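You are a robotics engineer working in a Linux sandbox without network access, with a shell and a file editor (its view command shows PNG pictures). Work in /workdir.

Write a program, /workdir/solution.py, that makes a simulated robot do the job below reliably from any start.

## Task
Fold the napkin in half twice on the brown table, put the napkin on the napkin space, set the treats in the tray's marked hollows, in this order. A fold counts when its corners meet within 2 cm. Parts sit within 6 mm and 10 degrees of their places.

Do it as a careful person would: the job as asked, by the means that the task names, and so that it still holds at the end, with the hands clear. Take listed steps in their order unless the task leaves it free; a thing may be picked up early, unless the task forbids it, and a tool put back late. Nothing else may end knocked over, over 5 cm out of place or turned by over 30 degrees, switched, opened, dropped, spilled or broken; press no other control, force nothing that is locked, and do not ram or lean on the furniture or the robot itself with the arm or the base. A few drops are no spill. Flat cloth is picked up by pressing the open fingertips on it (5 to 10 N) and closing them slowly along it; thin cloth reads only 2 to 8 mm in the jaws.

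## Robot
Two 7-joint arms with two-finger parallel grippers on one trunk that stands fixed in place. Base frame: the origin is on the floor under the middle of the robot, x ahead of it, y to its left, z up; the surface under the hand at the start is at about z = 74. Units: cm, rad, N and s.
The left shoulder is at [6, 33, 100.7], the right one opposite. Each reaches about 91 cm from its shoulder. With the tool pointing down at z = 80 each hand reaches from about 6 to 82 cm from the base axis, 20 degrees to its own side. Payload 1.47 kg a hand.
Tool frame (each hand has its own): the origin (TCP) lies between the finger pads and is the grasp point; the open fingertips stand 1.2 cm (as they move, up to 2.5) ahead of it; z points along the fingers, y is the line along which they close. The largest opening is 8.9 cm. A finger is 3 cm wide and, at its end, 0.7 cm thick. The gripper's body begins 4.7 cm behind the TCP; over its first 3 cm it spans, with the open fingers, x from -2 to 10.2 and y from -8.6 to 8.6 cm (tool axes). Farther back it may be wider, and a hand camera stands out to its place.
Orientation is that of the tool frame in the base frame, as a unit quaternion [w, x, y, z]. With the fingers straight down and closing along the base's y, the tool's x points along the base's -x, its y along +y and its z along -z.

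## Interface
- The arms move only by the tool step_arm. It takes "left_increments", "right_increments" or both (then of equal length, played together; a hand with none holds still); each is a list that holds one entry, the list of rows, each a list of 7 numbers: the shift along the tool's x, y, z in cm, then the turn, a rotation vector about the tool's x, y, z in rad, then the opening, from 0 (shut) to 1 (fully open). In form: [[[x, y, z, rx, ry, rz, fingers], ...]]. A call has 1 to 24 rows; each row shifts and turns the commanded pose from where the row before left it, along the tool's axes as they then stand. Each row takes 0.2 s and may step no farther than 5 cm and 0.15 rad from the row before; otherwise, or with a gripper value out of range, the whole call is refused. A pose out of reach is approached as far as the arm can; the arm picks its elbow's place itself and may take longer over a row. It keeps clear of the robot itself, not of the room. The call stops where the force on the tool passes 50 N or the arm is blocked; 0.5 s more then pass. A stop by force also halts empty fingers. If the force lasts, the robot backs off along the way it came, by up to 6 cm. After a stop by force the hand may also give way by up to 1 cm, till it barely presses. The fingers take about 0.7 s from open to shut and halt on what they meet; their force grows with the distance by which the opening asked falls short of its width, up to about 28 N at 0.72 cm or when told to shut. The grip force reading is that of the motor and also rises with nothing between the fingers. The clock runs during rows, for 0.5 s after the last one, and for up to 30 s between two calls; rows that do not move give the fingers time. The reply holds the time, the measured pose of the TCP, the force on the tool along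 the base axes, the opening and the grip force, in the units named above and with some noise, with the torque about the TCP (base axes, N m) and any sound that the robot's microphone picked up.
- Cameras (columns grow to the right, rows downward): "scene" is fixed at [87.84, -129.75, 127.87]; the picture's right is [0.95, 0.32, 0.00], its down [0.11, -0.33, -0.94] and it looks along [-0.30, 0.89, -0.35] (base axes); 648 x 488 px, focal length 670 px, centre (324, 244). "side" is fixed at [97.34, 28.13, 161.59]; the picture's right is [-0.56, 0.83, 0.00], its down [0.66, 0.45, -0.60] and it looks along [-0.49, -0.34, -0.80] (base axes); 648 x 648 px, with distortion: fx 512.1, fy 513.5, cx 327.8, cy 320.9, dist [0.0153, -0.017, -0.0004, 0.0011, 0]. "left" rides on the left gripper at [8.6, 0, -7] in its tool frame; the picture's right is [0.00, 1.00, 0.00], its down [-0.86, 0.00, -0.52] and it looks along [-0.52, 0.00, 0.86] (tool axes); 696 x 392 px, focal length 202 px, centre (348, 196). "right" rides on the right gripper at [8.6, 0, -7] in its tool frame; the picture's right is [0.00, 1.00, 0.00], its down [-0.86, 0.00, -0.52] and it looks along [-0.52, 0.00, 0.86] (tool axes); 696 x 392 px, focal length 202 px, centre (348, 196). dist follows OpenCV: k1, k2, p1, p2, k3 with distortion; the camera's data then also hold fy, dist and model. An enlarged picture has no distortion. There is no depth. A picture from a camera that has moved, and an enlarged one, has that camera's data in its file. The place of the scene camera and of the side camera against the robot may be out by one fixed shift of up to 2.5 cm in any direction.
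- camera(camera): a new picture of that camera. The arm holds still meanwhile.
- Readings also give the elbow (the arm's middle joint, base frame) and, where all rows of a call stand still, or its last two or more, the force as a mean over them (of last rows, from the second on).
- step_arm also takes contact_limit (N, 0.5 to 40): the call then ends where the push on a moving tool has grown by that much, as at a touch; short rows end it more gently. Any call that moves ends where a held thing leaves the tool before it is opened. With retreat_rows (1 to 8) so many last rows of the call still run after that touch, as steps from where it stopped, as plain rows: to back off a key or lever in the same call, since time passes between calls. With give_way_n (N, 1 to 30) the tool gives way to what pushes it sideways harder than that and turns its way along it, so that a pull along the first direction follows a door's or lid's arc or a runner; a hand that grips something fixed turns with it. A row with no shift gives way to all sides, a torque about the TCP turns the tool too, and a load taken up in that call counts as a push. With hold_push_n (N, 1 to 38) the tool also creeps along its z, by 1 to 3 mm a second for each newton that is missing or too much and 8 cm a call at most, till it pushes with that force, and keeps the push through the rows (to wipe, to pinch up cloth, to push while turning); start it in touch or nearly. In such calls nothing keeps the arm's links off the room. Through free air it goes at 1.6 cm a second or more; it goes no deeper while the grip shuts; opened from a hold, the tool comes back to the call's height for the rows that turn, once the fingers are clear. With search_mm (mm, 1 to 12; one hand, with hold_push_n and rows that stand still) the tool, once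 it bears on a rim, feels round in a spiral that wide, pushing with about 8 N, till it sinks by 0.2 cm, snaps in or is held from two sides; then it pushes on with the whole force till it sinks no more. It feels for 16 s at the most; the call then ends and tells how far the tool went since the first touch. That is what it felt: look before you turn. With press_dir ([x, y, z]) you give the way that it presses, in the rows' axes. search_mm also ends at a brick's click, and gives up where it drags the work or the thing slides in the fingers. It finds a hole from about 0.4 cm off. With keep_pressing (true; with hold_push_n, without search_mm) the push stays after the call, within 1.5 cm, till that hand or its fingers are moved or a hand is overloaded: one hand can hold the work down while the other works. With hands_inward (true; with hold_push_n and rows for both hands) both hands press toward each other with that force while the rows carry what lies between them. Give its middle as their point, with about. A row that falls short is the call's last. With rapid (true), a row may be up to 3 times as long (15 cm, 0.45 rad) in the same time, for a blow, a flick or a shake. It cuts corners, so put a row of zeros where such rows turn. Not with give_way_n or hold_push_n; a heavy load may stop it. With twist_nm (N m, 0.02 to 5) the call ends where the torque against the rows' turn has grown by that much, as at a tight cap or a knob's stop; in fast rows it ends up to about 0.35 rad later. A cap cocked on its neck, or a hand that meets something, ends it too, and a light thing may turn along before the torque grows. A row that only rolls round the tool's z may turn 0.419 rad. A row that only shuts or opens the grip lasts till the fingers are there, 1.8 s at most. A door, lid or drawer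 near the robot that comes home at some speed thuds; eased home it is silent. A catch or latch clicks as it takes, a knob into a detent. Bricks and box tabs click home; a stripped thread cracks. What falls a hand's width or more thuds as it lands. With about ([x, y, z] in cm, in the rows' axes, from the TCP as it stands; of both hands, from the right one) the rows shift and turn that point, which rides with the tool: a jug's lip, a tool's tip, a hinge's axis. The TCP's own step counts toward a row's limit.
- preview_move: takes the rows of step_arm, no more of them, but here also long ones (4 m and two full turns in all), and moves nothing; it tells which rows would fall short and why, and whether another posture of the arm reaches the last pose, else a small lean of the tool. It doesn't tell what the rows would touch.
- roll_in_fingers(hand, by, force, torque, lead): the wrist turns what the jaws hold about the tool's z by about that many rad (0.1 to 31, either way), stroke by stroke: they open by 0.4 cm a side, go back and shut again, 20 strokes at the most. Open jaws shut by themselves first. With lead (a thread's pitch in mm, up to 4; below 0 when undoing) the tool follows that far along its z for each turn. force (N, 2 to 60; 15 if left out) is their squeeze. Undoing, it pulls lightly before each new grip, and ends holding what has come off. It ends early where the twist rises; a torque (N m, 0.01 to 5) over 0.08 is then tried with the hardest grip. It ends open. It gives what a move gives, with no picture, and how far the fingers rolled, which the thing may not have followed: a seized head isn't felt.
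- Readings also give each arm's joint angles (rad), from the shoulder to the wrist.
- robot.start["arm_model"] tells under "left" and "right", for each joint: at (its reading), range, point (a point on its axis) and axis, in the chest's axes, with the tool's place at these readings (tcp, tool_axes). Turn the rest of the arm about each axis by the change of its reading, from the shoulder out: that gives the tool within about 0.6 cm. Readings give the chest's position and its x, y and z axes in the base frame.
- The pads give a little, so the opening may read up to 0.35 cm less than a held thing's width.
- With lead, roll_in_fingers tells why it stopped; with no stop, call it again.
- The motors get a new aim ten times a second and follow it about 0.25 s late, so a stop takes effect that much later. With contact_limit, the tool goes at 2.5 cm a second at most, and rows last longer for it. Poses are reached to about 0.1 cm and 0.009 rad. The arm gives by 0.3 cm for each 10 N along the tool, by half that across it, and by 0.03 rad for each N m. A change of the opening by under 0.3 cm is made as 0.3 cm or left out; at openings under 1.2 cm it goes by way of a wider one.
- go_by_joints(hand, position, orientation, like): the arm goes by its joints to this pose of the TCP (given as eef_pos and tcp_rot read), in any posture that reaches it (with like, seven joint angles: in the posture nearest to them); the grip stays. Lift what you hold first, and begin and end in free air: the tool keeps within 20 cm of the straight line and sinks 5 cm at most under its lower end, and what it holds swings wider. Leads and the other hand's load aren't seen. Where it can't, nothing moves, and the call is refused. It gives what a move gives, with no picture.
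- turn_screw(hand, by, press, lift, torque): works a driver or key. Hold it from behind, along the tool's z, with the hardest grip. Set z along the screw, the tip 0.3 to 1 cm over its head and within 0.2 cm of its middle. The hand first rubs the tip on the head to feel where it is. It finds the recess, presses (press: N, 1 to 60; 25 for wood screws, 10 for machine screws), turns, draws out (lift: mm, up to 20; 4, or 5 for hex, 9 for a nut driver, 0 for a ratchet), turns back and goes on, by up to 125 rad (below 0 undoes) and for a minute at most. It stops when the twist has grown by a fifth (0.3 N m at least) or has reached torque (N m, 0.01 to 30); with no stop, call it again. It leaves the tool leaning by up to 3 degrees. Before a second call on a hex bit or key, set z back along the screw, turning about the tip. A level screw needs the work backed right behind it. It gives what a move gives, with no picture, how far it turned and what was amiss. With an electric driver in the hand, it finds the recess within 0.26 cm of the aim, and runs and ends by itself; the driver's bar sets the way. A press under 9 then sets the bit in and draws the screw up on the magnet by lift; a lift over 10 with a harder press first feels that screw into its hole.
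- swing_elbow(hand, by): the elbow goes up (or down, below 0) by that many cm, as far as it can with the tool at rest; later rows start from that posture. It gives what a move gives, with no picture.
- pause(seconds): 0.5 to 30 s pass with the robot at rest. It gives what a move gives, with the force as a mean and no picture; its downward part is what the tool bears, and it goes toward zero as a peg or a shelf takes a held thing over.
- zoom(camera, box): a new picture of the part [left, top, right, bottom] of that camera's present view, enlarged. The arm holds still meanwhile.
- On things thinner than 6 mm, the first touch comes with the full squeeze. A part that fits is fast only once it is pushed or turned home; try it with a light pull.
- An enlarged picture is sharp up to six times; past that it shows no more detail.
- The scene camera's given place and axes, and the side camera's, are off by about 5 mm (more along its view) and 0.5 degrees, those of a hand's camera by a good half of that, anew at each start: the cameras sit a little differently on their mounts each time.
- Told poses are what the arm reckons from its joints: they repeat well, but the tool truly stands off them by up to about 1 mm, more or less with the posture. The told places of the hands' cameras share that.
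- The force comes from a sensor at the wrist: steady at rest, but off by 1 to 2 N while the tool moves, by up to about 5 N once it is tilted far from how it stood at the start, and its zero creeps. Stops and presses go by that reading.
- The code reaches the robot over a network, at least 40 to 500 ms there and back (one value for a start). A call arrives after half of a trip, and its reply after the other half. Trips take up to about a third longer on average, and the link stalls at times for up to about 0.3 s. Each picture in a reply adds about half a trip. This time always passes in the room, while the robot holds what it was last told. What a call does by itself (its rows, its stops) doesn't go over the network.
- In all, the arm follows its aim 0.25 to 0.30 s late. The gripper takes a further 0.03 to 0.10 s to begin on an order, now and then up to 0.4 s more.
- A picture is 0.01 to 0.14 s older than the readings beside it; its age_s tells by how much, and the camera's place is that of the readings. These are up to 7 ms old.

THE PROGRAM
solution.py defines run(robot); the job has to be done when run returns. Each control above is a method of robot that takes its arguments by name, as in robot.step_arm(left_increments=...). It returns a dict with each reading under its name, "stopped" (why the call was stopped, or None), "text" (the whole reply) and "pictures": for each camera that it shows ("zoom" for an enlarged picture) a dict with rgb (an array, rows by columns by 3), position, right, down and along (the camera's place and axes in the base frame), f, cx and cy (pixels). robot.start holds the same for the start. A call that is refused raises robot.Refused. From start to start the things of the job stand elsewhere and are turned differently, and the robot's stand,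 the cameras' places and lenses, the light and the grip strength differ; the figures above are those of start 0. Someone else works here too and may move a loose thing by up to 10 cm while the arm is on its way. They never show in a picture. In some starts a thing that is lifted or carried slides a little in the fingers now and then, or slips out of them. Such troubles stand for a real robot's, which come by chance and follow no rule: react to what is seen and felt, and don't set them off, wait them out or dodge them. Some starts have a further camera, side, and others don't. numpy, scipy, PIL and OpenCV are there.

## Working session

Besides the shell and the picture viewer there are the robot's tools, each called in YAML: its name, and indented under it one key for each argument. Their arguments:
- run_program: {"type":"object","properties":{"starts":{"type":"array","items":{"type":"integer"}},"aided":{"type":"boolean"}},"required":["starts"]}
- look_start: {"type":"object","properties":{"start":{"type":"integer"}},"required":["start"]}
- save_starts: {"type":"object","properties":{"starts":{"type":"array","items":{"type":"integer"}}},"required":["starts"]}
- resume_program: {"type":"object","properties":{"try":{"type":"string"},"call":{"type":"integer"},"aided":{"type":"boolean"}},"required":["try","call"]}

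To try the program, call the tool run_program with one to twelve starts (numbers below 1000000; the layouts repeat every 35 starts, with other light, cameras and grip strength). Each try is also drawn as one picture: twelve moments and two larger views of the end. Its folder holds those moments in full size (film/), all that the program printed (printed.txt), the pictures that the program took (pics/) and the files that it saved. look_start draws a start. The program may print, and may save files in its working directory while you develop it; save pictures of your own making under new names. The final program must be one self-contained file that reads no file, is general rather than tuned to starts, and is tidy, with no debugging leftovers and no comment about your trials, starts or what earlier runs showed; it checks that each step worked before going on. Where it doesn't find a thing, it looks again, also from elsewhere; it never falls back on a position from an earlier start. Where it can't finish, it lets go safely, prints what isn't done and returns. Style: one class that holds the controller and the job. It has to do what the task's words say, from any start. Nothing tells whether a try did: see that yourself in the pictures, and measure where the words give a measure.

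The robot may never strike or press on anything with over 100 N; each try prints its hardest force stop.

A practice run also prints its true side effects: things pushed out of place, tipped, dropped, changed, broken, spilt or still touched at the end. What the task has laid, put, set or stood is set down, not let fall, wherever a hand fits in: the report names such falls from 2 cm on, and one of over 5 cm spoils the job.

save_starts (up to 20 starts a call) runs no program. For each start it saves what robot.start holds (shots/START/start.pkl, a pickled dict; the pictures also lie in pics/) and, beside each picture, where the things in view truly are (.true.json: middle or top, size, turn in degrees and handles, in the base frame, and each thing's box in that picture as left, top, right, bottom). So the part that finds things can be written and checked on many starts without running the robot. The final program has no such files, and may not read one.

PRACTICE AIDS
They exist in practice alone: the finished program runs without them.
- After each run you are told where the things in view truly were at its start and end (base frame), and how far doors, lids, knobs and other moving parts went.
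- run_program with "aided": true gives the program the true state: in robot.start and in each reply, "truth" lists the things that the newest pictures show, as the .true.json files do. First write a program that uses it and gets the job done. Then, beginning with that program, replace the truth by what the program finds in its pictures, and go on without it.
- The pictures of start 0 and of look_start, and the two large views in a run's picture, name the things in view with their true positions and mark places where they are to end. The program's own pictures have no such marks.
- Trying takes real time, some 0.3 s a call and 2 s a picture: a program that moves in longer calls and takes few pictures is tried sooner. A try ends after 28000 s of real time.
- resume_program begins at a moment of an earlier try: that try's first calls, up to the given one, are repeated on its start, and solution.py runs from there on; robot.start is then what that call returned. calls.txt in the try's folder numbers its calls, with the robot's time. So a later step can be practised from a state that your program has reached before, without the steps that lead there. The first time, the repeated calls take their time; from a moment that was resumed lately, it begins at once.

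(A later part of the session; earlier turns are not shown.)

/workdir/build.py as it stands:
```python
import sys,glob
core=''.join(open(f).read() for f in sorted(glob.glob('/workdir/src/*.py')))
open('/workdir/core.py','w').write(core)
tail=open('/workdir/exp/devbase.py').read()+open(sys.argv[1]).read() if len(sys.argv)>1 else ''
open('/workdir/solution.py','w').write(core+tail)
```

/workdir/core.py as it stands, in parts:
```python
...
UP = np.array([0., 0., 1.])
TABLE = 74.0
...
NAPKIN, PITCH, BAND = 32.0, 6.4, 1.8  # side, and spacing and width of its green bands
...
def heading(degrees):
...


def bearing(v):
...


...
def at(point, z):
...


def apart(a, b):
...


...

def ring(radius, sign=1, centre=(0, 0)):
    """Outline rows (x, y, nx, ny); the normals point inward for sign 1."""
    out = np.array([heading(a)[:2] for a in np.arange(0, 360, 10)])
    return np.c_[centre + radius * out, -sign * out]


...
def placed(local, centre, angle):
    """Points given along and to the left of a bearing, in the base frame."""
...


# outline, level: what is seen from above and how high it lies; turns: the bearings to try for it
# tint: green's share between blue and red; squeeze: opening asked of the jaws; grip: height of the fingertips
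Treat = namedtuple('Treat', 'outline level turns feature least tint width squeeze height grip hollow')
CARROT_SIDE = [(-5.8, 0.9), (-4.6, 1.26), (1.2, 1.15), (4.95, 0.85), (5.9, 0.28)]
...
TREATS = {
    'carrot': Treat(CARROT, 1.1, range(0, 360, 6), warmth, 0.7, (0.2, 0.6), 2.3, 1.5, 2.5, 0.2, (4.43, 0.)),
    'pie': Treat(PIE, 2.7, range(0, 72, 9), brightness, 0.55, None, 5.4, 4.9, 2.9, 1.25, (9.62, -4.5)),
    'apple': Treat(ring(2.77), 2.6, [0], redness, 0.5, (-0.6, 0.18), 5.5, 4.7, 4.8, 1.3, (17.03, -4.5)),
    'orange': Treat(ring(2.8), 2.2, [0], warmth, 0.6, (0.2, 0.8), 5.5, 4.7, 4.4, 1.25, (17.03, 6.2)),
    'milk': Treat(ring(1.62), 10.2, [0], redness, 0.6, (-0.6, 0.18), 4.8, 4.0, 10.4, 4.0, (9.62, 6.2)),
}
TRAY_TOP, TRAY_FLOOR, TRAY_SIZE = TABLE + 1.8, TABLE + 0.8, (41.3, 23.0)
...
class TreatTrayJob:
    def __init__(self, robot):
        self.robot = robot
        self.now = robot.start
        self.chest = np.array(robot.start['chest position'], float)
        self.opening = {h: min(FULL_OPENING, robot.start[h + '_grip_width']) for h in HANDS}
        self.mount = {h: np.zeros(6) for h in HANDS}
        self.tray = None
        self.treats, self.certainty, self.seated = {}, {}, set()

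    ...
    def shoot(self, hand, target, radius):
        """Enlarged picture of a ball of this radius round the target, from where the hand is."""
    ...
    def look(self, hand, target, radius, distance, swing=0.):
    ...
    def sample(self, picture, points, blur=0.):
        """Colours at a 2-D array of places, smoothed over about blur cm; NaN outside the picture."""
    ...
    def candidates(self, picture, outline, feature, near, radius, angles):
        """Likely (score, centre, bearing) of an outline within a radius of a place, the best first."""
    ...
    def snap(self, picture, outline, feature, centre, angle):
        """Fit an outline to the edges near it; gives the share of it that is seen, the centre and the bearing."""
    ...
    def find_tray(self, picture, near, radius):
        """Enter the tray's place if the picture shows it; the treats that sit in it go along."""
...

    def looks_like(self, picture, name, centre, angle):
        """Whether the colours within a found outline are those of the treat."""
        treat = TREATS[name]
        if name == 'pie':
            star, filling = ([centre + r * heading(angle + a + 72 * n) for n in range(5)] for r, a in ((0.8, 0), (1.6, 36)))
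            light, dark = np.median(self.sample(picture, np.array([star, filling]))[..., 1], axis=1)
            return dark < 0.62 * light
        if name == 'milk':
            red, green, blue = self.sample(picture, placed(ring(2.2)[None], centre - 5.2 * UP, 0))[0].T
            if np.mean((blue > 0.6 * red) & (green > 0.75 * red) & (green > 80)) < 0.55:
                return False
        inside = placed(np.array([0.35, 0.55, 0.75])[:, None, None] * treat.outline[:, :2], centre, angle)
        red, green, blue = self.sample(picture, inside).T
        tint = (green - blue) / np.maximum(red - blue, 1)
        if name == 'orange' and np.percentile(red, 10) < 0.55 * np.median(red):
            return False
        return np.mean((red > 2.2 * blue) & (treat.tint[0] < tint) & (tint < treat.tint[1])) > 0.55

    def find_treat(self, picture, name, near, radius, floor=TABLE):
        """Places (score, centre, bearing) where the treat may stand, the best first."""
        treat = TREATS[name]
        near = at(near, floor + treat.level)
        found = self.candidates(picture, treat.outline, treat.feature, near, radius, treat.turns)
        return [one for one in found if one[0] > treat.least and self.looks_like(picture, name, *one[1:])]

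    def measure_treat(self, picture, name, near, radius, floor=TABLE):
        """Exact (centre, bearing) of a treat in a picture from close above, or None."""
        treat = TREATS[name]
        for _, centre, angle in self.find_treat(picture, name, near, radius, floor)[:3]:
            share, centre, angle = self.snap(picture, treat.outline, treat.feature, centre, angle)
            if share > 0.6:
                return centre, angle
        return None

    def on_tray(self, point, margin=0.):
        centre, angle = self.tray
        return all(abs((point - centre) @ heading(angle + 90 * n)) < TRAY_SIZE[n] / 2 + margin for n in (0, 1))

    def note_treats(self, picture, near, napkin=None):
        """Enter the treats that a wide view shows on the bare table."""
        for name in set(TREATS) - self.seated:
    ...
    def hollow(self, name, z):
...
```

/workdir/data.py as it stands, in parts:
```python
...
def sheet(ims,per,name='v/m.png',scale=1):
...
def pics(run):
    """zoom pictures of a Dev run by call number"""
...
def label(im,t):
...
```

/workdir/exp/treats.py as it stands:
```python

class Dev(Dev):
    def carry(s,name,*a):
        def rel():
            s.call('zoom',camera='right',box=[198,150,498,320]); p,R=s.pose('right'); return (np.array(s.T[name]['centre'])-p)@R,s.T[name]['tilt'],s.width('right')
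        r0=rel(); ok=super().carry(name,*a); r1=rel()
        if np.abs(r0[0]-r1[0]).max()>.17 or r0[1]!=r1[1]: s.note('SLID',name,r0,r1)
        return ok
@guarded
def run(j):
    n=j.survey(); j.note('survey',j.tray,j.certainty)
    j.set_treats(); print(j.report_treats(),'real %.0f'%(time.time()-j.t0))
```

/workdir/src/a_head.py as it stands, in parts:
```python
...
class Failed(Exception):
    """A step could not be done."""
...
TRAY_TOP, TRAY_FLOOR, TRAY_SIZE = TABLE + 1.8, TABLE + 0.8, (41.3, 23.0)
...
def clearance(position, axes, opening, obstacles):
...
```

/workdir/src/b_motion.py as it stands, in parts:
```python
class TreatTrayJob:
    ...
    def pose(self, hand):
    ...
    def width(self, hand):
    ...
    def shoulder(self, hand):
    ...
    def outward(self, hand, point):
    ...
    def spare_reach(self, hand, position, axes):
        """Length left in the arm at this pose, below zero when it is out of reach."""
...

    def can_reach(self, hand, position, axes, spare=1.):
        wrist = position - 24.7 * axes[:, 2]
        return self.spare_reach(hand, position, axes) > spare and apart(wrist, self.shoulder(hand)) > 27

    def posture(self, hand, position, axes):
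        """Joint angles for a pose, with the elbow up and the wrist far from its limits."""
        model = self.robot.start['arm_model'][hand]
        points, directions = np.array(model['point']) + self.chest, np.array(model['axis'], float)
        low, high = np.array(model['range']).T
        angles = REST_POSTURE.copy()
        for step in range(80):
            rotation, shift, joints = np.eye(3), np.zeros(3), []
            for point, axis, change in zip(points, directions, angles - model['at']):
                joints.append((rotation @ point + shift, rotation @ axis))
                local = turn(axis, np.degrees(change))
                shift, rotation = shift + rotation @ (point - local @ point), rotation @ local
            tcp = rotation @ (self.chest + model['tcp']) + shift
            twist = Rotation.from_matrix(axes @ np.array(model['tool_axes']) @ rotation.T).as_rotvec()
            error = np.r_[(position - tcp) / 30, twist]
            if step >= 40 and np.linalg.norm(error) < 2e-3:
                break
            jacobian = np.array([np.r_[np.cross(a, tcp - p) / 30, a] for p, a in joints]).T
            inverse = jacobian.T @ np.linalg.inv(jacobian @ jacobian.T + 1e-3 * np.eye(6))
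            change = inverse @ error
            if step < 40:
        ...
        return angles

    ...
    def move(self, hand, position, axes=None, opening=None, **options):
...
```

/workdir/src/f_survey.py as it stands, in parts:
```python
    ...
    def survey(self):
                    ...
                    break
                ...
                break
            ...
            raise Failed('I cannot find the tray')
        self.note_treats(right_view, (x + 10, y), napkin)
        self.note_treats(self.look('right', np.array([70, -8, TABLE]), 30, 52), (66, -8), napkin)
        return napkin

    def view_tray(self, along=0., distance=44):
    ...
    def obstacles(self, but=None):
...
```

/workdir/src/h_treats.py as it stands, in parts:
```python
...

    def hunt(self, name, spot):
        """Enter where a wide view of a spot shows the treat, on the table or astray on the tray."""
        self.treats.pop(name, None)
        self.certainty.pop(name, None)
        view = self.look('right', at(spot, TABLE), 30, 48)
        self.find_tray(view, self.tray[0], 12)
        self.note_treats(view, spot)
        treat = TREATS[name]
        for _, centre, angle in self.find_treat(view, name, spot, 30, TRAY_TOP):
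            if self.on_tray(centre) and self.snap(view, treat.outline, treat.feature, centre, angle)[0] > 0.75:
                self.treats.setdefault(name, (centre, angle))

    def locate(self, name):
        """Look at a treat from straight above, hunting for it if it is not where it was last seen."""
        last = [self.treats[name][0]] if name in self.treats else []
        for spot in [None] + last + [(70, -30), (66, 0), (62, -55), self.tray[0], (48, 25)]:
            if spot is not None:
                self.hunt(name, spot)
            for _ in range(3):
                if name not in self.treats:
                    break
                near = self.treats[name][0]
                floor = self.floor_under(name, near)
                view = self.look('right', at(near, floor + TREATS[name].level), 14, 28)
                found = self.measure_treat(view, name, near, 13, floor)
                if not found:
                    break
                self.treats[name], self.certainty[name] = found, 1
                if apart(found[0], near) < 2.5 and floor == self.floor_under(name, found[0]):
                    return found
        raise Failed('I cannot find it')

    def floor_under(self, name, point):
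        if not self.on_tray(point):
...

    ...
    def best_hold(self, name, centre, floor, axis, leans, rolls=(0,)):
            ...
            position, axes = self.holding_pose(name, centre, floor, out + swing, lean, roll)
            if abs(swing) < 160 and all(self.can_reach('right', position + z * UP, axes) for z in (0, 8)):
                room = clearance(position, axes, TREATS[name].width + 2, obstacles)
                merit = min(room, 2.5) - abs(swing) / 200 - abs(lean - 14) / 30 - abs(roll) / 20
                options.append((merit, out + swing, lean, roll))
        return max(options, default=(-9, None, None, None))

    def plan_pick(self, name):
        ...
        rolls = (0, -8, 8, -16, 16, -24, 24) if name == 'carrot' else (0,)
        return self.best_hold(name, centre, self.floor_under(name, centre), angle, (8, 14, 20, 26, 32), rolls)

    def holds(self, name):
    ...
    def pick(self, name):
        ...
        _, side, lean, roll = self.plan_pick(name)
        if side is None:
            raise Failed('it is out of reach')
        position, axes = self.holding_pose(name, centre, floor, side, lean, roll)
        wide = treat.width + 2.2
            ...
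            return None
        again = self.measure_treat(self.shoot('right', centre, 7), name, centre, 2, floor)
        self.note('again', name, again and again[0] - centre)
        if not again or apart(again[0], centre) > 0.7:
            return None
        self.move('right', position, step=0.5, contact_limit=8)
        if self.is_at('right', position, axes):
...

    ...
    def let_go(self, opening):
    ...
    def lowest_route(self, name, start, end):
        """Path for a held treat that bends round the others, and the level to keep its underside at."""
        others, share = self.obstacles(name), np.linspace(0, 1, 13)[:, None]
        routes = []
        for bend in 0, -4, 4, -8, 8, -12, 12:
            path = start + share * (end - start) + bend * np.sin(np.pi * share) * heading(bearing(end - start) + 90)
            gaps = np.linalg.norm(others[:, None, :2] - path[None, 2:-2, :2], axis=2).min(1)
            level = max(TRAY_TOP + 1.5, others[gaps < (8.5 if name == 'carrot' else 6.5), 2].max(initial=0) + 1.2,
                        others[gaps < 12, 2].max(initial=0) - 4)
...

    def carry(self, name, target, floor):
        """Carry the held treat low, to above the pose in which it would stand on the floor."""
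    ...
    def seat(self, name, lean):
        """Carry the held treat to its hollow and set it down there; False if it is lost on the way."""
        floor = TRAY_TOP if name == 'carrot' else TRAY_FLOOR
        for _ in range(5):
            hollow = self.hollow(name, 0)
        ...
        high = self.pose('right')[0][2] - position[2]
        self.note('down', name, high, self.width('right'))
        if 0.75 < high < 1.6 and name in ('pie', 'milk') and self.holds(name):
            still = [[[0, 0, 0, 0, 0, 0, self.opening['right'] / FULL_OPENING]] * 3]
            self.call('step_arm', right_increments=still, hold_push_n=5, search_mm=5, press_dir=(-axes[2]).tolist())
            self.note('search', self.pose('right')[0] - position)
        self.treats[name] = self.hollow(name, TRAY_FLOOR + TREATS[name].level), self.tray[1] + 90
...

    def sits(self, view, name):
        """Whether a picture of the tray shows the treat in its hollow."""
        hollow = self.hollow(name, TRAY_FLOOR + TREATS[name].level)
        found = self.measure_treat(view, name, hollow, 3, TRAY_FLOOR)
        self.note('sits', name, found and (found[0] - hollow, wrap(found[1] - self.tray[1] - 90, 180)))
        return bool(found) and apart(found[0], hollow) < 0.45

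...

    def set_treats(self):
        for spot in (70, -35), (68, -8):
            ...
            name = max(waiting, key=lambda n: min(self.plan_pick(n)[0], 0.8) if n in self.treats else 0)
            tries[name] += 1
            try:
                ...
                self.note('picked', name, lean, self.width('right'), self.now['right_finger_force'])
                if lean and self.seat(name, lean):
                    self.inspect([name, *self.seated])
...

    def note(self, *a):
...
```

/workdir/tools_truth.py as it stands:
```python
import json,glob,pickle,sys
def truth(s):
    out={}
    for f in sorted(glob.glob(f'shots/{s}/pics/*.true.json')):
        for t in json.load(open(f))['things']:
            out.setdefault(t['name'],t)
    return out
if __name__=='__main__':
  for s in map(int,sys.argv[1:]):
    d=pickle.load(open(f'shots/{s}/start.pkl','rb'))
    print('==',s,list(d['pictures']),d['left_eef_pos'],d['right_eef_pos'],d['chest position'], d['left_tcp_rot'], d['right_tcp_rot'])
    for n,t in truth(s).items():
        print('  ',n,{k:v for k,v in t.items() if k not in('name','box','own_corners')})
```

```bash
cd /workdir && grep -E "carrot" runs/023_start10/log.txt | cut -c1-150; echo; head -24 runs/023_start4/log.txt | cut -c1-330; python - <<'E'
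import data,core,numpy as np
ims=[]
for s,ns in ((3,(24,26,139,172)),(4,(34,76,77,126)),(8,(71,111,113)),(10,(48,))):
    j,P=data.pics('runs/023_start%d'%s)
    for n in ns:
        n=min(P,key=lambda k:abs(k-n)); ims.append(data.label(P[n]['rgb'],'%d:%d'%(s,n)))
data.sheet(ims,4,scale=.62)
E
```

```text
26|48 survey ([ 49.55 -29.95  75.8 ] 260.90) {'milk': 0.9677025, 'apple': 0.9041443, 'orange': 0.98184013, 'pie': 0.80914104, 'carrot': 0.962784}
35|63 again carrot [-0.03 -0.    0.  ]
37|70 picked carrot 14 2.36 20.00
44|84 down carrot -0.09 2.36
49|91 sits carrot ([ 0.42 -0.14  0.  ] -0.18)
67|125 sits carrot ([ 0.41 -0.14  0.  ] -0.15)
94|175 sits carrot ([ 0.42 -0.13  0.  ] -0.18)
112|207 sits carrot ([ 0.41 -0.14  0.  ] -0.12)
132|241 sits carrot ([ 0.42 -0.13  0.  ] -0.12)

24|38 tray 0.99 None
26|43 survey ([ 41.62 -27.2   75.8 ] 270.33) {'carrot': 0.9826833, 'pie': 0.8516531, 'milk': 0.96106637, 'apple': 0.887066, 'orange': 0.9588429}
35|57 again carrot [ 0.4  -1.62  0.  ]
35|57 picked carrot None 4.51 0.00
41|66 again carrot [ 0.38 -1.55  0.  ]
41|66 picked carrot None 4.51 0.10
47|76 again carrot [ 0.39 -1.48  0.  ]
47|76 picked carrot None 4.51 0.10
53|85 again carrot [ 0.38 -1.55  0.  ]
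53|85 picked carrot None 4.51 0.00
59|95 again carrot [ 0.44 -1.66  0.  ]
59|95 picked carrot None 4.51 0.20
65|106 again carrot [ 0.36 -1.49  0.  ]
65|106 picked carrot None 4.51 0.10
71|115 again pie [ 0.12 -0.03  0.  ]
73|122 picked pie 14 5.25 8.90
76|126 SLID pie ([-0.2   0.05  2.17] 0 5.25) ([0.04 0.02 2.21] 11 5.18)
77|126 tray 0.57 ([-10.57   0.69   0.  ] -16.19)
79|128 SHORT {'right': array([ 7.7, -1.5, -0. ])} time_s: 128.4 | left_eef_pos: [41.96, 47.1, 110.69] | left_tcp_rot: [0.003, 0.985, 0.173, 0.001] | left_ft_force: [0.3, -0.4, 0.2] | left_torque: [0.06, 0.04, -0.01] | left_grip_width: 8.9 | left_finger_force: 0.
81|128 tray 0.49 ([ 0.14 -0.04  0.  ] -0.69)
83|130 tray 0.65 ([-0.06 -0.06  0.  ] -0.29)
84|133 SHORT {'right': array([ 0.2, -0. ,  7.3])} time_s: 132.7 | left_eef_pos: [41.94, 47.08, 110.72] | left_tcp_rot: [0.003, 0.985, 0.173, 0.001] | left_ft_force: [0.5, -0.6, 0.1] | left_torque: [0.09, 0.06, 0.0] | left_grip_width: 8.9 | left_finger_force: 0.1
87|137 SHORT {'right': array([0.5, 0. , 9.1])} time_s: 136.9 | left_eef_pos: [41.95, 47.07, 110.72] | left_tcp_rot: [0.003, 0.985, 0.173, 0.001] | left_ft_force: [0.4, -0.2, 0.3] | left_torque: [0.03, 0.05, 0.0] | left_grip_width: 8.9 | left_finger_force: 0.0
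87|137 down pie 8.84 5.18
```

View /workdir/v/m.png

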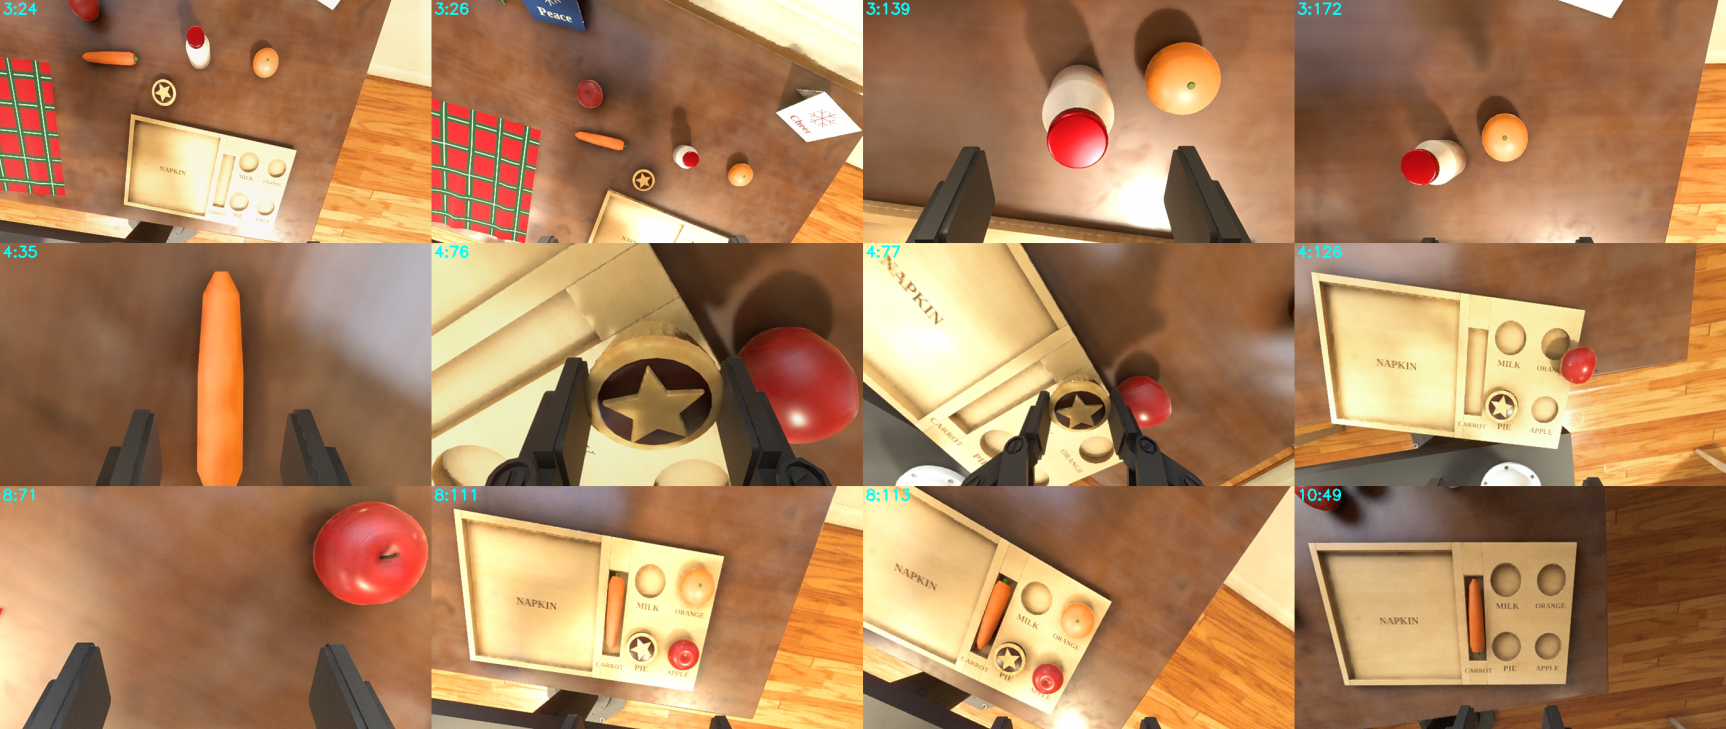

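```bash
cd /workdir && ls runs/023_start4/pics | head -8; python - <<'E'
import data,core,numpy as np
from core import *
np.set_printoptions(precision=2,suppress=True)
j,P=data.pics('runs/023_start4')
print(sorted(P)[:16])
for n in (28,30): print(n,[(round(float(a),2),b) for a,b,c in j.find_treat(P[n],'apple',(69,-20),45)][:3])
E
grep -h "sits carrot" runs/023_*/log.txt | awk -F'|' '$1<60' | cut -c1-60
```

```text
000_left.json
000_left.png
000_right.json
000_right.png
000_scene.json
000_scene.png
000_side.json
000_side.png
[4, 6, 8, 10, 12, 16, 18, 20, 22, 24, 26, 28, 30, 32, 35, 38]
28 [(0.89, array([56.33, 11.  , 76.6 ])), (0.89, array([50.67, 13.  , 76.6 ])), (0.88, array([ 58.67, -37.67,  76.6 ]))]
30 [(0.88, array([58.  , 18.33, 76.6 ])), (0.87, array([54. ,  7. , 76.6])), (0.87, array([52.33, 20.33, 76.6 ]))]
49|84 sits carrot ([ 0.19 -0.    0.  ] 0.02)
49|91 sits carrot ([ 0.42 -0.14  0.  ] -0.18)
48|85 sits carrot ([-0.01  0.24  0.  ] -0.15)
48|75 sits carrot ([0.01 0.01 0.  ] -0.67)
56|93 sits carrot ([-0.18  0.    0.  ] -0.78)
48|85 sits carrot ([-0.01  0.25  0.  ] 0.37)
48|82 sits carrot ([ 0.11 -0.08  0.  ] -0.24)
48|80 sits carrot ([0.09 0.05 0.  ] -0.64)
48|88 sits carrot ([0.19 0.15 0.  ] -0.20)
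```

```bash
cd /workdir && python - <<'E'
p='src/e_thing_vision.py'; s=open(p).read()
a=s.index("    def looks_like")
s=s[:a]+'''    def looks_like(self, picture, name, centre, angle):
        """Whether the colours within a found outline are those of the treat."""
        treat = TREATS[name]
        if name == 'pie':
            star, filling = ([centre + r * heading(angle + a + 72 * n) for n in range(5)] for r, a in ((0.8, 0), (1.6, 36)))
            light, dark = np.median(self.sample(picture, np.array([star, filling]))[..., 1], axis=1)
            return dark < 0.62 * light
        if name == 'milk':
            red, green, blue = self.sample(picture, placed(ring(2.2)[None], centre - 5.2 * UP, 0))[0].T
            if np.mean((blue > 0.55 * red) & (green > 0.7 * red) & (green > 70)) < 0.4:
                return False
        inside = placed(np.array([0.35, 0.55, 0.75])[:, None, None] * treat.outline[:, :2], centre, angle)
        red, green, blue = self.sample(picture, inside).T
        if name == 'orange' and np.percentile(red, 10) < 0.55 * np.median(red):
            return False
        tint = (green - blue) / np.maximum(red - blue, 1)
        return np.mean((red > 1.6 * blue) & (treat.tint[0] < tint) & (tint < treat.tint[1])) > 0.55

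    def find_treat(self, picture, name, near, radius, floor=TABLE, allowed=lambda place: True):
        """(centre, bearing) of a treat that stands on the given floor near a place, or None."""
        treat, fits = TREATS[name], []
        near = at(near, floor + treat.level)
        for feature in treat.features:
            found = self.candidates(picture, treat.outline, feature, near, radius, treat.turns)
            for score, centre, angle in [one for one in found if one[0] > treat.least and allowed(one[1])][:6]:
                if self.looks_like(picture, name, centre, angle):
                    share, centre, angle = self.snap(picture, treat.outline, feature, centre, angle)
                    if share > 0.65:
                        fits.append((score + share, centre, angle))
        return max(fits, key=lambda fit: fit[0])[1:] if fits else None

    def on_tray(self, point):
        return within(point, *self.tray, TRAY_SIZE)

    def on_bare_table(self, point):
        return not self.on_tray(point) and not (self.spread and within(point, *self.spread, (NAPKIN, NAPKIN)))

    def note_treats(self, picture, near):
        """Enter the treats that a wide view shows on the bare table; gives their names."""
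        found = {name: self.find_treat(picture, name, near, 45, allowed=self.on_bare_table)
                 for name in TREATS if name not in self.seated}
        found = {name: place for name, place in found.items() if place}
        self.treats.update(found)
        return set(found)

'''
open(p,'w').write(s)
p='src/a_head.py'; s=open(p).read()
s=s.replace("turns feature least","turns features least").replace("warmth, 0.7, (0.2","[warmth], 0.78, (0.2").replace("brightness, 0.55","[brightness], 0.55").replace("redness, 0.5,","[redness], 0.5,").replace("warmth, 0.6, (0.2, 0.8)","[warmth, depth_of_colour], 0.55, (0.2, 0.8)").replace("redness, 0.6,","[redness], 0.6,")
s=s.replace('''def ring(radius''','''def depth_of_colour(rgb):
    return 2 * np.log((rgb[..., 0] + 20) / (rgb[..., 1] + rgb[..., 2] + 40))


def ring(radius''')
s=s.replace('''# outline, level: what''','''def within(point, centre, angle, size):
    return all(abs((at(point, 0) - centre) @ heading(angle + 90 * n)) < size[n] / 2 for n in (0, 1))


# outline, level: what''')
open(p,'w').write(s)
p='src/b_motion.py'; s=open(p).read()
s=s.replace('''        self.tray = None
        self.treats, self.certainty, self.seated = {}, {}, set()''','''        self.tray = self.spread = None  # (middle, bearing) of the tray, and of the napkin while it lies open
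        self.treats, self.seated = {}, set()''')
open(p,'w').write(s)
E
python build.py; cat > t6.py <<'E'
import data,core,numpy as np,glob,re
from core import *
from tools_truth import truth
np.set_printoptions(precision=2,suppress=True,linewidth=200)
N=dict(milk='small milk bottle',pie='mince pie',orange='small orange',apple='small apple',carrot='carrot')
for r in sorted(glob.glob('runs/023_*')):
    s=int(r.split('start')[1]); j,P=data.pics(r); T=truth(s%35); ks=sorted(P)
    j.find_tray(P[24],(50,-25),32)
    c=np.array(T['napkin']['own_corners']); j.spread=(c.mean(0),bearing(c[3]-c[0]))
    out=[]
    for n in (24,26,28,30):
        f=j.note_treats(P[n],(66,-20))
        out.append(''.join((k[0] if apart(j.treats[k][0],T[N[k]]['centre'])<.8 else k[0].upper()+'!') for k in sorted(f)))
    ins=[int(l.split('|')[0]) for l in open(r+'/log.txt') if ' sits ' in l]
    res=[]
    for n in sorted(set(ins))[-2:]:
        j.seated=set(TREATS); j.find_tray(P[n],j.tray[0],14)
        x=''
        for k in TREATS:
            f=j.find_treat(P[n],k,j.hollow(k,0),3,TRAY_FLOOR); x+=' %s %s'%(k[0],'-' if not f else '%.2f'%apart(f[0],j.hollow(k,0)))
        res.append(x)
    print(s,out,res)
E
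python t6.py
```

```text
1 ['cmop', 'acmop', 'acmop', 'cmop'] [' c 0.20 p 0.26 a 0.06 o 0.10 m -', ' c 0.19 p 0.24 a 0.05 o 0.06 m 0.13']
10 ['acmop', 'acmop', 'acmop', 'acmop'] [' c 0.43 p 0.14 a 0.27 o 0.27 m -', ' c 0.45 p 0.15 a 0.26 o 0.25 m 0.08']
11 ['cop', 'acmop', 'cmop', 'acmop'] [' c 0.25 p 0.26 a 0.12 o 0.22 m -', ' c 0.26 p 0.26 a 0.11 o 0.20 m 0.26']
2 ['acmop', 'acmop', 'cop', 'cmp'] [' c 0.01 p 0.29 a 0.24 o 0.11 m -', ' c 0.01 p 0.26 a 0.20 o 0.06 m 0.15']
3 ['cmop', 'acmop', 'cmop', 'acmop'] [' c 0.21 p 0.28 a - o - m -', ' c 0.31 p 0.28 a 0.20 o - m -']
4 ['acmop', 'cmp', 'acmop', 'cmp'] [' c - p 0.36 a 0.13 o 0.11 m -', ' c - p 0.37 a 0.14 o 0.13 m 0.14']
5 ['cmo', 'cmop', 'acmop', 'cmop'] [' c 0.29 p 0.32 a 0.27 o 0.22 m 0.10', ' c 0.29 p 0.32 a 0.23 o 0.18 m 0.12']
6 ['acmop', 'acmop', 'cmop', 'acmop'] [' c 0.14 p 0.13 a 0.23 o 0.13 m -', ' c 0.14 p 0.13 a 0.21 o 0.13 m 0.13']
7 ['cmop', 'acmp', 'acmop', 'acmp'] [' c 0.10 p 0.23 a 0.21 o 0.16 m -', ' c 0.11 p 0.23 a 0.20 o 0.16 m 0.17']
8 ['cop', 'acmop', 'cmop', 'acmop'] [' c 0.17 p 0.26 a 0.18 o 0.05 m -', ' c 0.28 p 0.16 a 0.10 o 0.03 m 0.12']
```

```bash
cd /workdir && sed -i "s/\[redness\], 0.5,/[redness, depth_of_colour], 0.5,/; s/\[redness\], 0.6,/[redness, depth_of_colour], 0.6,/" src/a_head.py && python - <<'E'
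p='src/h_treats.py'; s=open(p).read()
a=s.index("    def hunt"); b=s.index("    def floor_under")
s=s[:a]+'''    def hunt(self, name, spot):
        """Enter where a wide view of a spot shows the treat, on the table or astray on the tray."""
        view = self.look('right', at(spot, TABLE), 30, 48)
        self.find_tray(view, self.tray[0], 12)
        if name in self.note_treats(view, spot):
            return True
        astray = self.find_treat(view, name, spot, 30, TRAY_TOP, self.on_tray)
        if astray:
            self.treats[name] = astray
        return bool(astray)

    def locate(self, name):
        """Look at a treat from straight above, hunting for it if it is not where it was last seen."""
        last = [None, self.treats[name][0]] if name in self.treats else []
        for spot in last + [(70, -30), (66, 0), (62, -55), self.tray[0], (48, 25)]:
            if spot is not None and not self.hunt(name, spot):
                continue
            for _ in range(3):
                near = self.treats[name][0]
                floor = self.floor_under(name, near)
                view = self.look('right', at(near, floor + TREATS[name].level), 14, 28)
                found = self.find_treat(view, name, near, 13, floor)
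                if not found:
                    break
                self.treats[name] = found
                if apart(found[0], near) < 2.5 and floor == self.floor_under(name, found[0]):
                    return found
        raise Failed('I cannot find it')

'''+s[b:]
s=s.replace('''            if abs(swing) < 160 and all(self.can_reach('right', position + z * UP, axes) for z in (0, 8)):
                room = clearance(position, axes, TREATS[name].width + 2, obstacles)
                merit = min(room, 2.5) - abs(swing) / 200 - abs(lean - 14) / 30 - abs(roll) / 20
                options.append((merit, out + swing, lean, roll))
        return max(options, default=(-9, None, None, None))
''','''            strain = max(self.strain('right', position + z * UP, axes) for z in (0, 8)) + max(abs(swing) - 155, 0)
            room = clearance(position, axes, TREATS[name].width + 2, obstacles)
            merit = min(room, 2.5) - 3 * strain - abs(swing) / 200 - abs(lean - 14) / 30 - abs(roll) / 20
            options.append((merit, out + swing, lean, roll))
        return max(options)
''')
s=s.replace("(8, 14, 20, 26, 32), rolls)","(2, 8, 14, 20, 26, 32), rolls)")
s=s.replace('''        if side is None:
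            raise Failed('it is out of reach')
''','')
s=s.replace('''        again = self.measure_treat(self.shoot('right', centre, 7), name, centre, 2, floor)
        self.note('again', name, again and again[0] - centre)
        if not again or apart(again[0], centre) > 0.7:
            return None
''','''        view = self.shoot('right', centre, 8)
        fits = [self.snap(view, treat.outline, feature, centre, angle) for feature in treat.features]
        self.note('again', name, [(share, again - centre) for share, again, _ in fits])
        if not any(share > 0.5 and apart(again, centre) < 0.7 for share, again, _ in fits):
            return None
''')
s=s.replace('''            if side is None:
                side = self.tray[1] + 90 if name == 'carrot' else self.outward('right', hollow)
''','')
s=s.replace('''        others, share = self.obstacles(name), np.linspace(0, 1, 13)[:, None]
''','''        others, share = self.obstacles(name), np.linspace(0, 1, 13)[:, None]
        lowest = TRAY_TOP + 1.5 if len(self.treats) == len(TREATS) else TABLE + 6
''').replace("level = max(TRAY_TOP + 1.5, others","level = max(lowest, others")
s=s.replace('''        self.note('down', name, high, self.width('right'))
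''','''        self.note('down', name, high, self.width('right'))
        if high > 1.6 and not self.now['stopped'] and self.holds(name):
            self.put_down(name, origin)
            return False
''')
s=s.replace('''        floor = TRAY_TOP if name == 'carrot' else TRAY_FLOOR
        for _ in range(5):''','''        origin = self.pose('right')
        floor = TRAY_TOP if name == 'carrot' else TRAY_FLOOR
        for _ in range(5):''')
s=s.replace('''    def sits(self''','''    def put_down(self, name, origin):
        """Take the held treat back to where it was picked up."""
        self.carry(name, origin, self.floor_under(name, origin[0]))
        self.move('right', origin[0] - 0.3 * UP, origin[1], step=0.3, contact_limit=4)
        self.let_go(TREATS[name].width + 1.8)

    def sits(self''')
s=s.replace("found = self.measure_treat(view, name, hollow, 3, TRAY_FLOOR)","found = self.find_treat(view, name, hollow, 3, TRAY_FLOOR)")
s=s.replace("apart(found[0], hollow) < 0.45","apart(found[0], hollow) < (0.38 if name == 'carrot' else 0.48)")
a=s.index("    def set_treats"); b=s.index("            tries[name] += 1")
s=s[:a]+'''    def refresh(self, names):
        """Look again where these treats stand, from further places while some are not seen."""
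        known = [self.treats[name][0] for name in names if name in self.treats]
        unseen = {name for name in names if name not in self.treats or not self.on_tray(self.treats[name][0])}
        for spot in [np.mean(known, axis=0) if known else (68, -22), (70, -38), (68, -6)]:
            if unseen:
                unseen -= self.note_treats(self.look('right', at(spot, TABLE), 30, 46), spot)

    def set_treats(self):
        tries = dict.fromkeys(TREATS, 0)
        while waiting := [name for name in TREATS if name not in self.seated and tries[name] < 7]:
            self.refresh(waiting)
            name = max(waiting, key=lambda n: min(self.plan_pick(n)[0], 0.8) - tries[n] / 2 if n in self.treats else 0)
'''+s[b:]
s=s.replace("if lean and self.seat","if lean is not None and self.seat")
open(p,'w').write(s)
p='src/b_motion.py'; s=open(p).read()
a=s.index("    def can_reach"); b=s.index("    def posture")
s=s[:a]+'''    def strain(self, hand, position, axes):
        """By how much a pose is too far from the shoulder or too near to it."""
        wrist = position - 24.7 * axes[:, 2]
        return max(1 - self.spare_reach(hand, position, axes), (27 - apart(wrist, self.shoulder(hand))) / 4, 0)

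'''+s[b:]
open(p,'w').write(s)
p='src/f_survey.py'; s=open(p).read()
s=s.replace('''        self.note_treats(right_view, (x + 10, y), napkin)
        self.note_treats(self.look('right', np.array([70, -8, TABLE]), 30, 52), (66, -8), napkin)
        return napkin
''','''        self.spread = napkin
        self.note_treats(right_view, (x + 10, y))
        self.refresh(list(TREATS))
''')
open(p,'w').write(s)
E
sed -i "s/n=j.survey(); j.note('survey',j.tray,j.certainty)/j.survey(); j.note('survey',j.tray,list(j.treats))/" exp/treats.py; python build.py exp/treats.py; python t6.py | cut -c1-50
```

```text
1 ['cmop', 'acmop', 'acmop', 'cmop'] [' c 0.20 p 0
10 ['acmop', 'acmop', 'acmop', 'acmop'] [' c 0.43 
11 ['cop', 'acmop', 'cmop', 'acmop'] [' c 0.25 p 0
2 ['acmop', 'acmop', 'cop', 'cmp'] [' c 0.01 p 0.2
3 ['cmop', 'acmop', 'cmop', 'acmop'] [' c 0.21 p 0
4 ['acmop', 'cmp', 'acmop', 'cmp'] [' c - p 0.36 a
5 ['cmo', 'cmop', 'acmop', 'cmop'] [' c 0.29 p 0.3
6 ['acmop', 'acmop', 'cmop', 'acmop'] [' c 0.14 p 
7 ['cmop', 'acmp', 'acmop', 'acmp'] [' c 0.10 p 0.
8 ['cop', 'acmop', 'acmop', 'acmop'] [' c 0.17 p 0
```

```bash
cd /workdir
cat runs/017_start9/solution.py; for r in 015 017; do cat runs/${r}_*/printed.txt; done; grep -hE "^(open|end|M from|K from)" runs/017_start*/log.txt | cut -c1-200
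```

```text
import sys; sys.path.insert(0,'/workdir')
from dev import *
# shift, t2, w2
V=[(.5,0,7),(.8,0,7),(.3,20,7),(.5,20,7),(.3,30,7),(.3,20,6.4)]
H=('left','right')
def run(robot):
    d=Dev(robot); d.setup(); v=V[(d.start_no()-9)//35]; sh,t2,w2=v; w=4.5; t1,t3,ex,half,tau,ts=30,30,5,6.2,10,42
    c=np.array(d.nap()['own_corners']); M=c.mean(0); C=M+[0,0,5]
    u=c[0]+c[3]-c[1]-c[2]; phi=np.degrees(np.arctan2(u[1],u[0]))
    P=pair(at(M,92),phi,14,0,True)
    for h in H: d.joints(h,*P[h][:2])
    d.both([pair(at(M,z),phi,14,0,True) for z in(79,74.6)],w/8.89)
    ws=d.press(H,w); Lh=16-w/2; p1=20; e=dirv(p1+90); pts=laypts(M+e*5.5+[1,-4,0],e,Lh,zend=74.8+t1*.012)
    pts=pts+[pts[-1]+e*t1*.02]
    L=[pair(at(M,pts[0][2]),phi,14,0,True)]+[pair(at(M+(pts[0]-M)*f,pts[0][2]),phi+(p1-phi)*f,14,0,True) for f in np.linspace(0,1,9)[1:]]
    d.both(L,step=2.5)
    F=lambda p,t,g=None:pairt(p,p1,14,0,True,e,t,g)
    d.both([F(p,t) for p,t in zip(pts[1:],np.interp(range(len(pts)-1),[1,len(pts)-3],[0,t1]))],step=2.5)
    d.both(release(F,pts[-1],e,t1))
    d.snap('open',C); c=d.oc
    u=c[0]+c[3]-c[1]-c[2]; p2=np.degrees(np.arctan2(u[1],u[0]))+90; M=c.mean(0)+dirv(p2)*7.7+dirv(p2-90)*sh
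    P=pair(at(M,88),p2,12,tau)
    d.both([{'left':(d.pose('left')[0]+[0,8,0],d.pose('left')[1],None),'right':(d.pose('right')[0]+[0,-16,0],d.pose('right')[1],None)}])
    d.both([P,pair(at(M,80),p2,half,tau),pair(at(M,74.8-2.5+ext(w2)),p2,half,tau)],w2/8.89,turn=.15); d.show('pre2')
    ws+=d.press(H,w2,n=10)
    e=dirv(p2+90); Lh=16-w2/2; pts=laypts(M+e*(15-w2/2),e,Lh,zend=75.5)
    pts=[p-e*(ex-2) for p in pts]+[pts[-1],pts[-1]-UP*(.5-t2*.01)]
    d.both([pair(p,p2,half,tau) for p in [at(M,pts[0][2]),pts[0]]],step=2.5); d.snap('hang2',C)
    F=lambda p,t,g=None:pairt(p,p2,half,tau,False,e,t,g)
    d.both([F(p,t) for p,t in zip(pts[1:],np.interp(range(len(pts)-1),[1,len(pts)-4],[0,t2]))],step=2.)
    L=release(F,pts[-1],e,t2); d.both(L[:-1]+[F(pts[-1]+e*5+UP*7,25)])
    d.snap('open2',pts[-1]-e*4,14); c=d.oc; s2=spread(c)
    w=4.; G=at(pts[-1]+e*.6,74.1+.7*np.sin(np.radians(ts))); S=lambda p,w=w:scoop2(p,p2,half,tau,e,ts,w)
    d.both([S(G+e*4.5+UP*z) for z in(4,0)]); d.both([S(G)],step=.7); d.show('scoop'); d.snap('down',G,12)
    d.both([S(G,x) for x in list(np.linspace(w,0,9)[1:])+[0,0]])
    ws+=[d.last[h+'_grip_width'] for h in H]
    d.both([F(at(G-e*4,82),25),F(at(G-e*7,92),10)],step=2.5); d.snap('hang3',at(G-e*7,86),14)
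    T=np.array([40.6,-24.9,74.8]); e3=dirv(180); Lh=13.5; end=T+e3*(Lh-8.3)
    pts=[p+UP*.8 for p in laypts(end,e3,Lh,extra=1,zend=75.3)]
    tl=[10,10]+list(np.linspace(10,t3,len(pts)-1)[1:])
    G=lambda p,t,g=None:pairt(p,90,half,tau,False,e3,t,g)
    d.both([G(at(pts[0],93),10)],step=3.5); d.both([G(p,t) for p,t in zip(pts,tl)],step=2.); d.snap('laid3',T,16)
    d.both(release(G,pts[-1],e3,t3)[:-1]+[G(pts[-1]+e3*4+UP*12,25)])
    d.snap('end',T,16); d.snap('end',T,16,'side'); c=d.oc
    print(v,ws,'fold2',s2,'end',spread(c),'real %.0f'%(time.time()-d.t0))
(45, 2, 35, 38) [0.16, 0.16, 0.2, 0.2, 0.16] fold2 2.2 end 6.6 real 555
(35, 6, 25, 20) [0.16, 0.16, 0.23, 0.21, 0.0] fold2 1.5 end 1.7 real 542
(0, 6, 25, 38) [0.15, 0.15, 0.23, 0.23, 0.19] fold2 1.8 end 2.3 real 593
(35, 2, 25, 38) [0.16, 0.16, 0.2, 0.2, 0.2] fold2 1.0 end 4.8 real 645
(20, 2, 15, 38) [0.15, 0.15, 0.25, 0.2, 0.2] fold2 1.4 end 3.0 real 521
(35, 2, 0, 38) [0.14, 0.14, 0.22, 0.22, 0.25] fold2 1.9 end 2.2 real 517
(0.5, 20, 7) [0.16, 0.16, 0.29, 0.2, 3.48, 3.52] fold2 1.6 end 1.4 real 399
(0.3, 30, 7) [0.16, 0.16, 0.23, 0.21, 3.51, 3.51] fold2 2.1 end 4.8 real 413
(0.3, 20, 6.4) [0.15, 0.15, 0.23, 0.19, 3.53, 3.53] fold2 2.5 end 1.8 real 336
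(0.8, 0, 7) [0.16, 0.16, 0.2, 0.2, 3.48, 3.48] fold2 2.0 end 2.0 real 309
(0.3, 20, 7) [0.15, 0.15, 0.2, 0.2, 3.52, 3.52] fold2 1.9 end 1.7 real 365
(0.5, 0, 7) [0.14, 0.14, 0.25, 0.22, 3.53, 3.49] fold2 2.0 end 2.0 real 278
open t=34.1 real 106 [[63.6, 14.1, 74.0], [33.7, 2.9, 74.0], [33.3, 2.9, 74.1], [62.9, 13.7, 74.1]] top 75.7 open 0.5 ctr [45.9, 15.3, 74.2]
open2 t=60.3 real 302 [[51.9, 9.3, 74.0], [51.2, 9.6, 74.0], [51.2, 10.1, 74.0], [50.7, 8.7, 74.5]] top 78.8 open 0.2 ctr [42.3, 13.7, 75.1]
end t=78.6 real 397 [[51.8, 9.4, 74.0], [51.2, 9.7, 74.1], [51.3, 10.0, 74.0], [50.5, 8.9, 74.4]] top 76.2 open 0.22 ctr [42.0, 13.7, 74.7]
end t=78.6 real 399 [[51.8, 9.4, 74.0], [51.2, 9.7, 74.1], [51.3, 10.0, 74.0], [50.5, 8.9, 74.4]] top 76.2 open 0.22 ctr [42.0, 13.7, 74.7]
open t=28.6 real 96 [[63.4, 14.0, 74.0], [33.6, 3.1, 74.0], [33.2, 2.9, 74.1], [63.0, 13.9, 74.1]] top 75.3 open 0.5 ctr [45.7, 15.4, 74.2]
open2 t=48.7 real 240 [[52.2, 9.1, 74.0], [52.0, 10.6, 74.0], [51.9, 11.1, 74.0], [51.5, 9.0, 74.2]] top 79.1 open 0.21 ctr [42.8, 14.2, 75.0]
end t=66.8 real 411 [[48.5, -18.5, 74.8], [49.4, -18.5, 74.8], [47.8, -17.3, 74.8], [48.8, -22.0, 74.8]] top 78.9 open 0.17 ctr [43.3, -19.6, 76.5]
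end t=66.8 real 413 [[48.5, -18.5, 74.8], [49.4, -18.5, 74.8], [47.8, -17.3, 74.8], [48.8, -22.0, 74.8]] top 78.9 open 0.17 ctr [43.3, -19.6, 76.5]
open t=27.4 real 87 [[63.5, 14.0, 74.0], [33.5, 3.2, 74.0], [33.3, 2.9, 74.1], [62.8, 13.7, 74.3]] top 76.1 open 0.5 ctr [45.8, 15.4, 74.2]
open2 t=49.9 real 250 [[51.7, 10.9, 74.7], [50.1, 9.1, 75.4], [51.2, 9.0, 74.0], [51.3, 10.0, 76.0]] top 78.5 open 0.22 ctr [42.2, 14.0, 74.9]
end t=71.6 real 334 [[51.9, 10.7, 74.0], [50.7, 9.3, 74.1], [51.2, 9.0, 74.0], [51.2, 9.7, 74.6]] top 77.7 open 0.22 ctr [42.3, 14.0, 74.6]
end t=71.6 real 336 [[51.9, 10.7, 74.0], [50.7, 9.3, 74.1], [51.2, 9.0, 74.0], [51.2, 9.7, 74.6]] top 77.7 open 0.22 ctr [42.3, 14.0, 74.6]
open t=31.8 real 115 [[63.5, 14.1, 74.0], [33.7, 3.1, 74.0], [33.3, 2.9, 74.1], [63.1, 13.9, 74.1]] top 75.4 open 0.49 ctr [45.8, 15.4, 74.2]
open2 t=55.1 real 278 [[49.1, 7.8, 75.1], [49.6, 9.0, 75.4], [50.0, 8.6, 75.1], [48.3, 7.5, 74.9]] top 77.3 open 0.21 ctr [40.2, 12.8, 74.8]
end t=75.3 real 308 [[49.1, 7.8, 75.1], [49.6, 9.0, 75.4], [50.0, 8.6, 75.1], [48.3, 7.5, 74.9]] top 77.3 open 0.21 ctr [40.2, 12.8, 74.8]
end t=75.3 real 309 [[49.1, 7.8, 75.1], [49.6, 9.0, 75.4], [50.0, 8.6, 75.1], [48.3, 7.5, 74.9]] top 77.3 open 0.21 ctr [40.2, 12.8, 74.8]
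open t=32.8 real 104 [[63.3, 14.3, 74.0], [33.4, 3.1, 74.0], [33.1, 3.0, 74.1], [63.0, 14.1, 74.1]] top 75.6 open 0.49 ctr [45.6, 15.5, 74.2]
open2 t=57.1 real 278 [[52.2, 9.0, 74.0], [50.4, 8.8, 74.4], [50.9, 8.2, 74.0], [51.5, 8.1, 74.4]] top 77.3 open 0.22 ctr [42.5, 13.7, 75.0]
end t=74.7 real 363 [[52.1, 8.5, 74.0], [50.4, 8.6, 74.1], [50.9, 8.2, 74.0], [51.3, 7.7, 74.0]] top 76.2 open 0.23 ctr [42.4, 13.6, 74.7]
end t=74.7 real 365 [[52.1, 8.5, 74.0], [50.4, 8.6, 74.1], [50.9, 8.2, 74.0], [51.3, 7.7, 74.0]] top 76.2 open 0.23 ctr [42.4, 13.6, 74.7]
open t=29.9 real 97 [[63.6, 14.3, 74.0], [33.9, 3.1, 74.0], [33.4, 2.9, 74.1], [63.2, 13.9, 74.1]] top 75.4 open 0.5 ctr [45.9, 15.4, 74.2]
open2 t=51.5 real 250 [[49.3, 7.9, 74.0], [49.3, 9.3, 74.2], [49.9, 8.9, 74.0], [48.7, 7.4, 74.3]] top 76.6 open 0.22 ctr [40.1, 12.7, 74.8]
end t=67.4 real 276 [[49.3, 7.9, 74.0], [49.3, 9.3, 74.2], [49.9, 8.9, 74.0], [48.7, 7.4, 74.3]] top 76.6 open 0.22 ctr [40.1, 12.7, 74.8]
end t=67.4 real 278 [[49.3, 7.9, 74.0], [49.3, 9.3, 74.2], [49.9, 8.9, 74.0], [48.7, 7.4, 74.3]] top 76.6 open 0.22 ctr [40.1, 12.7, 74.8]
```

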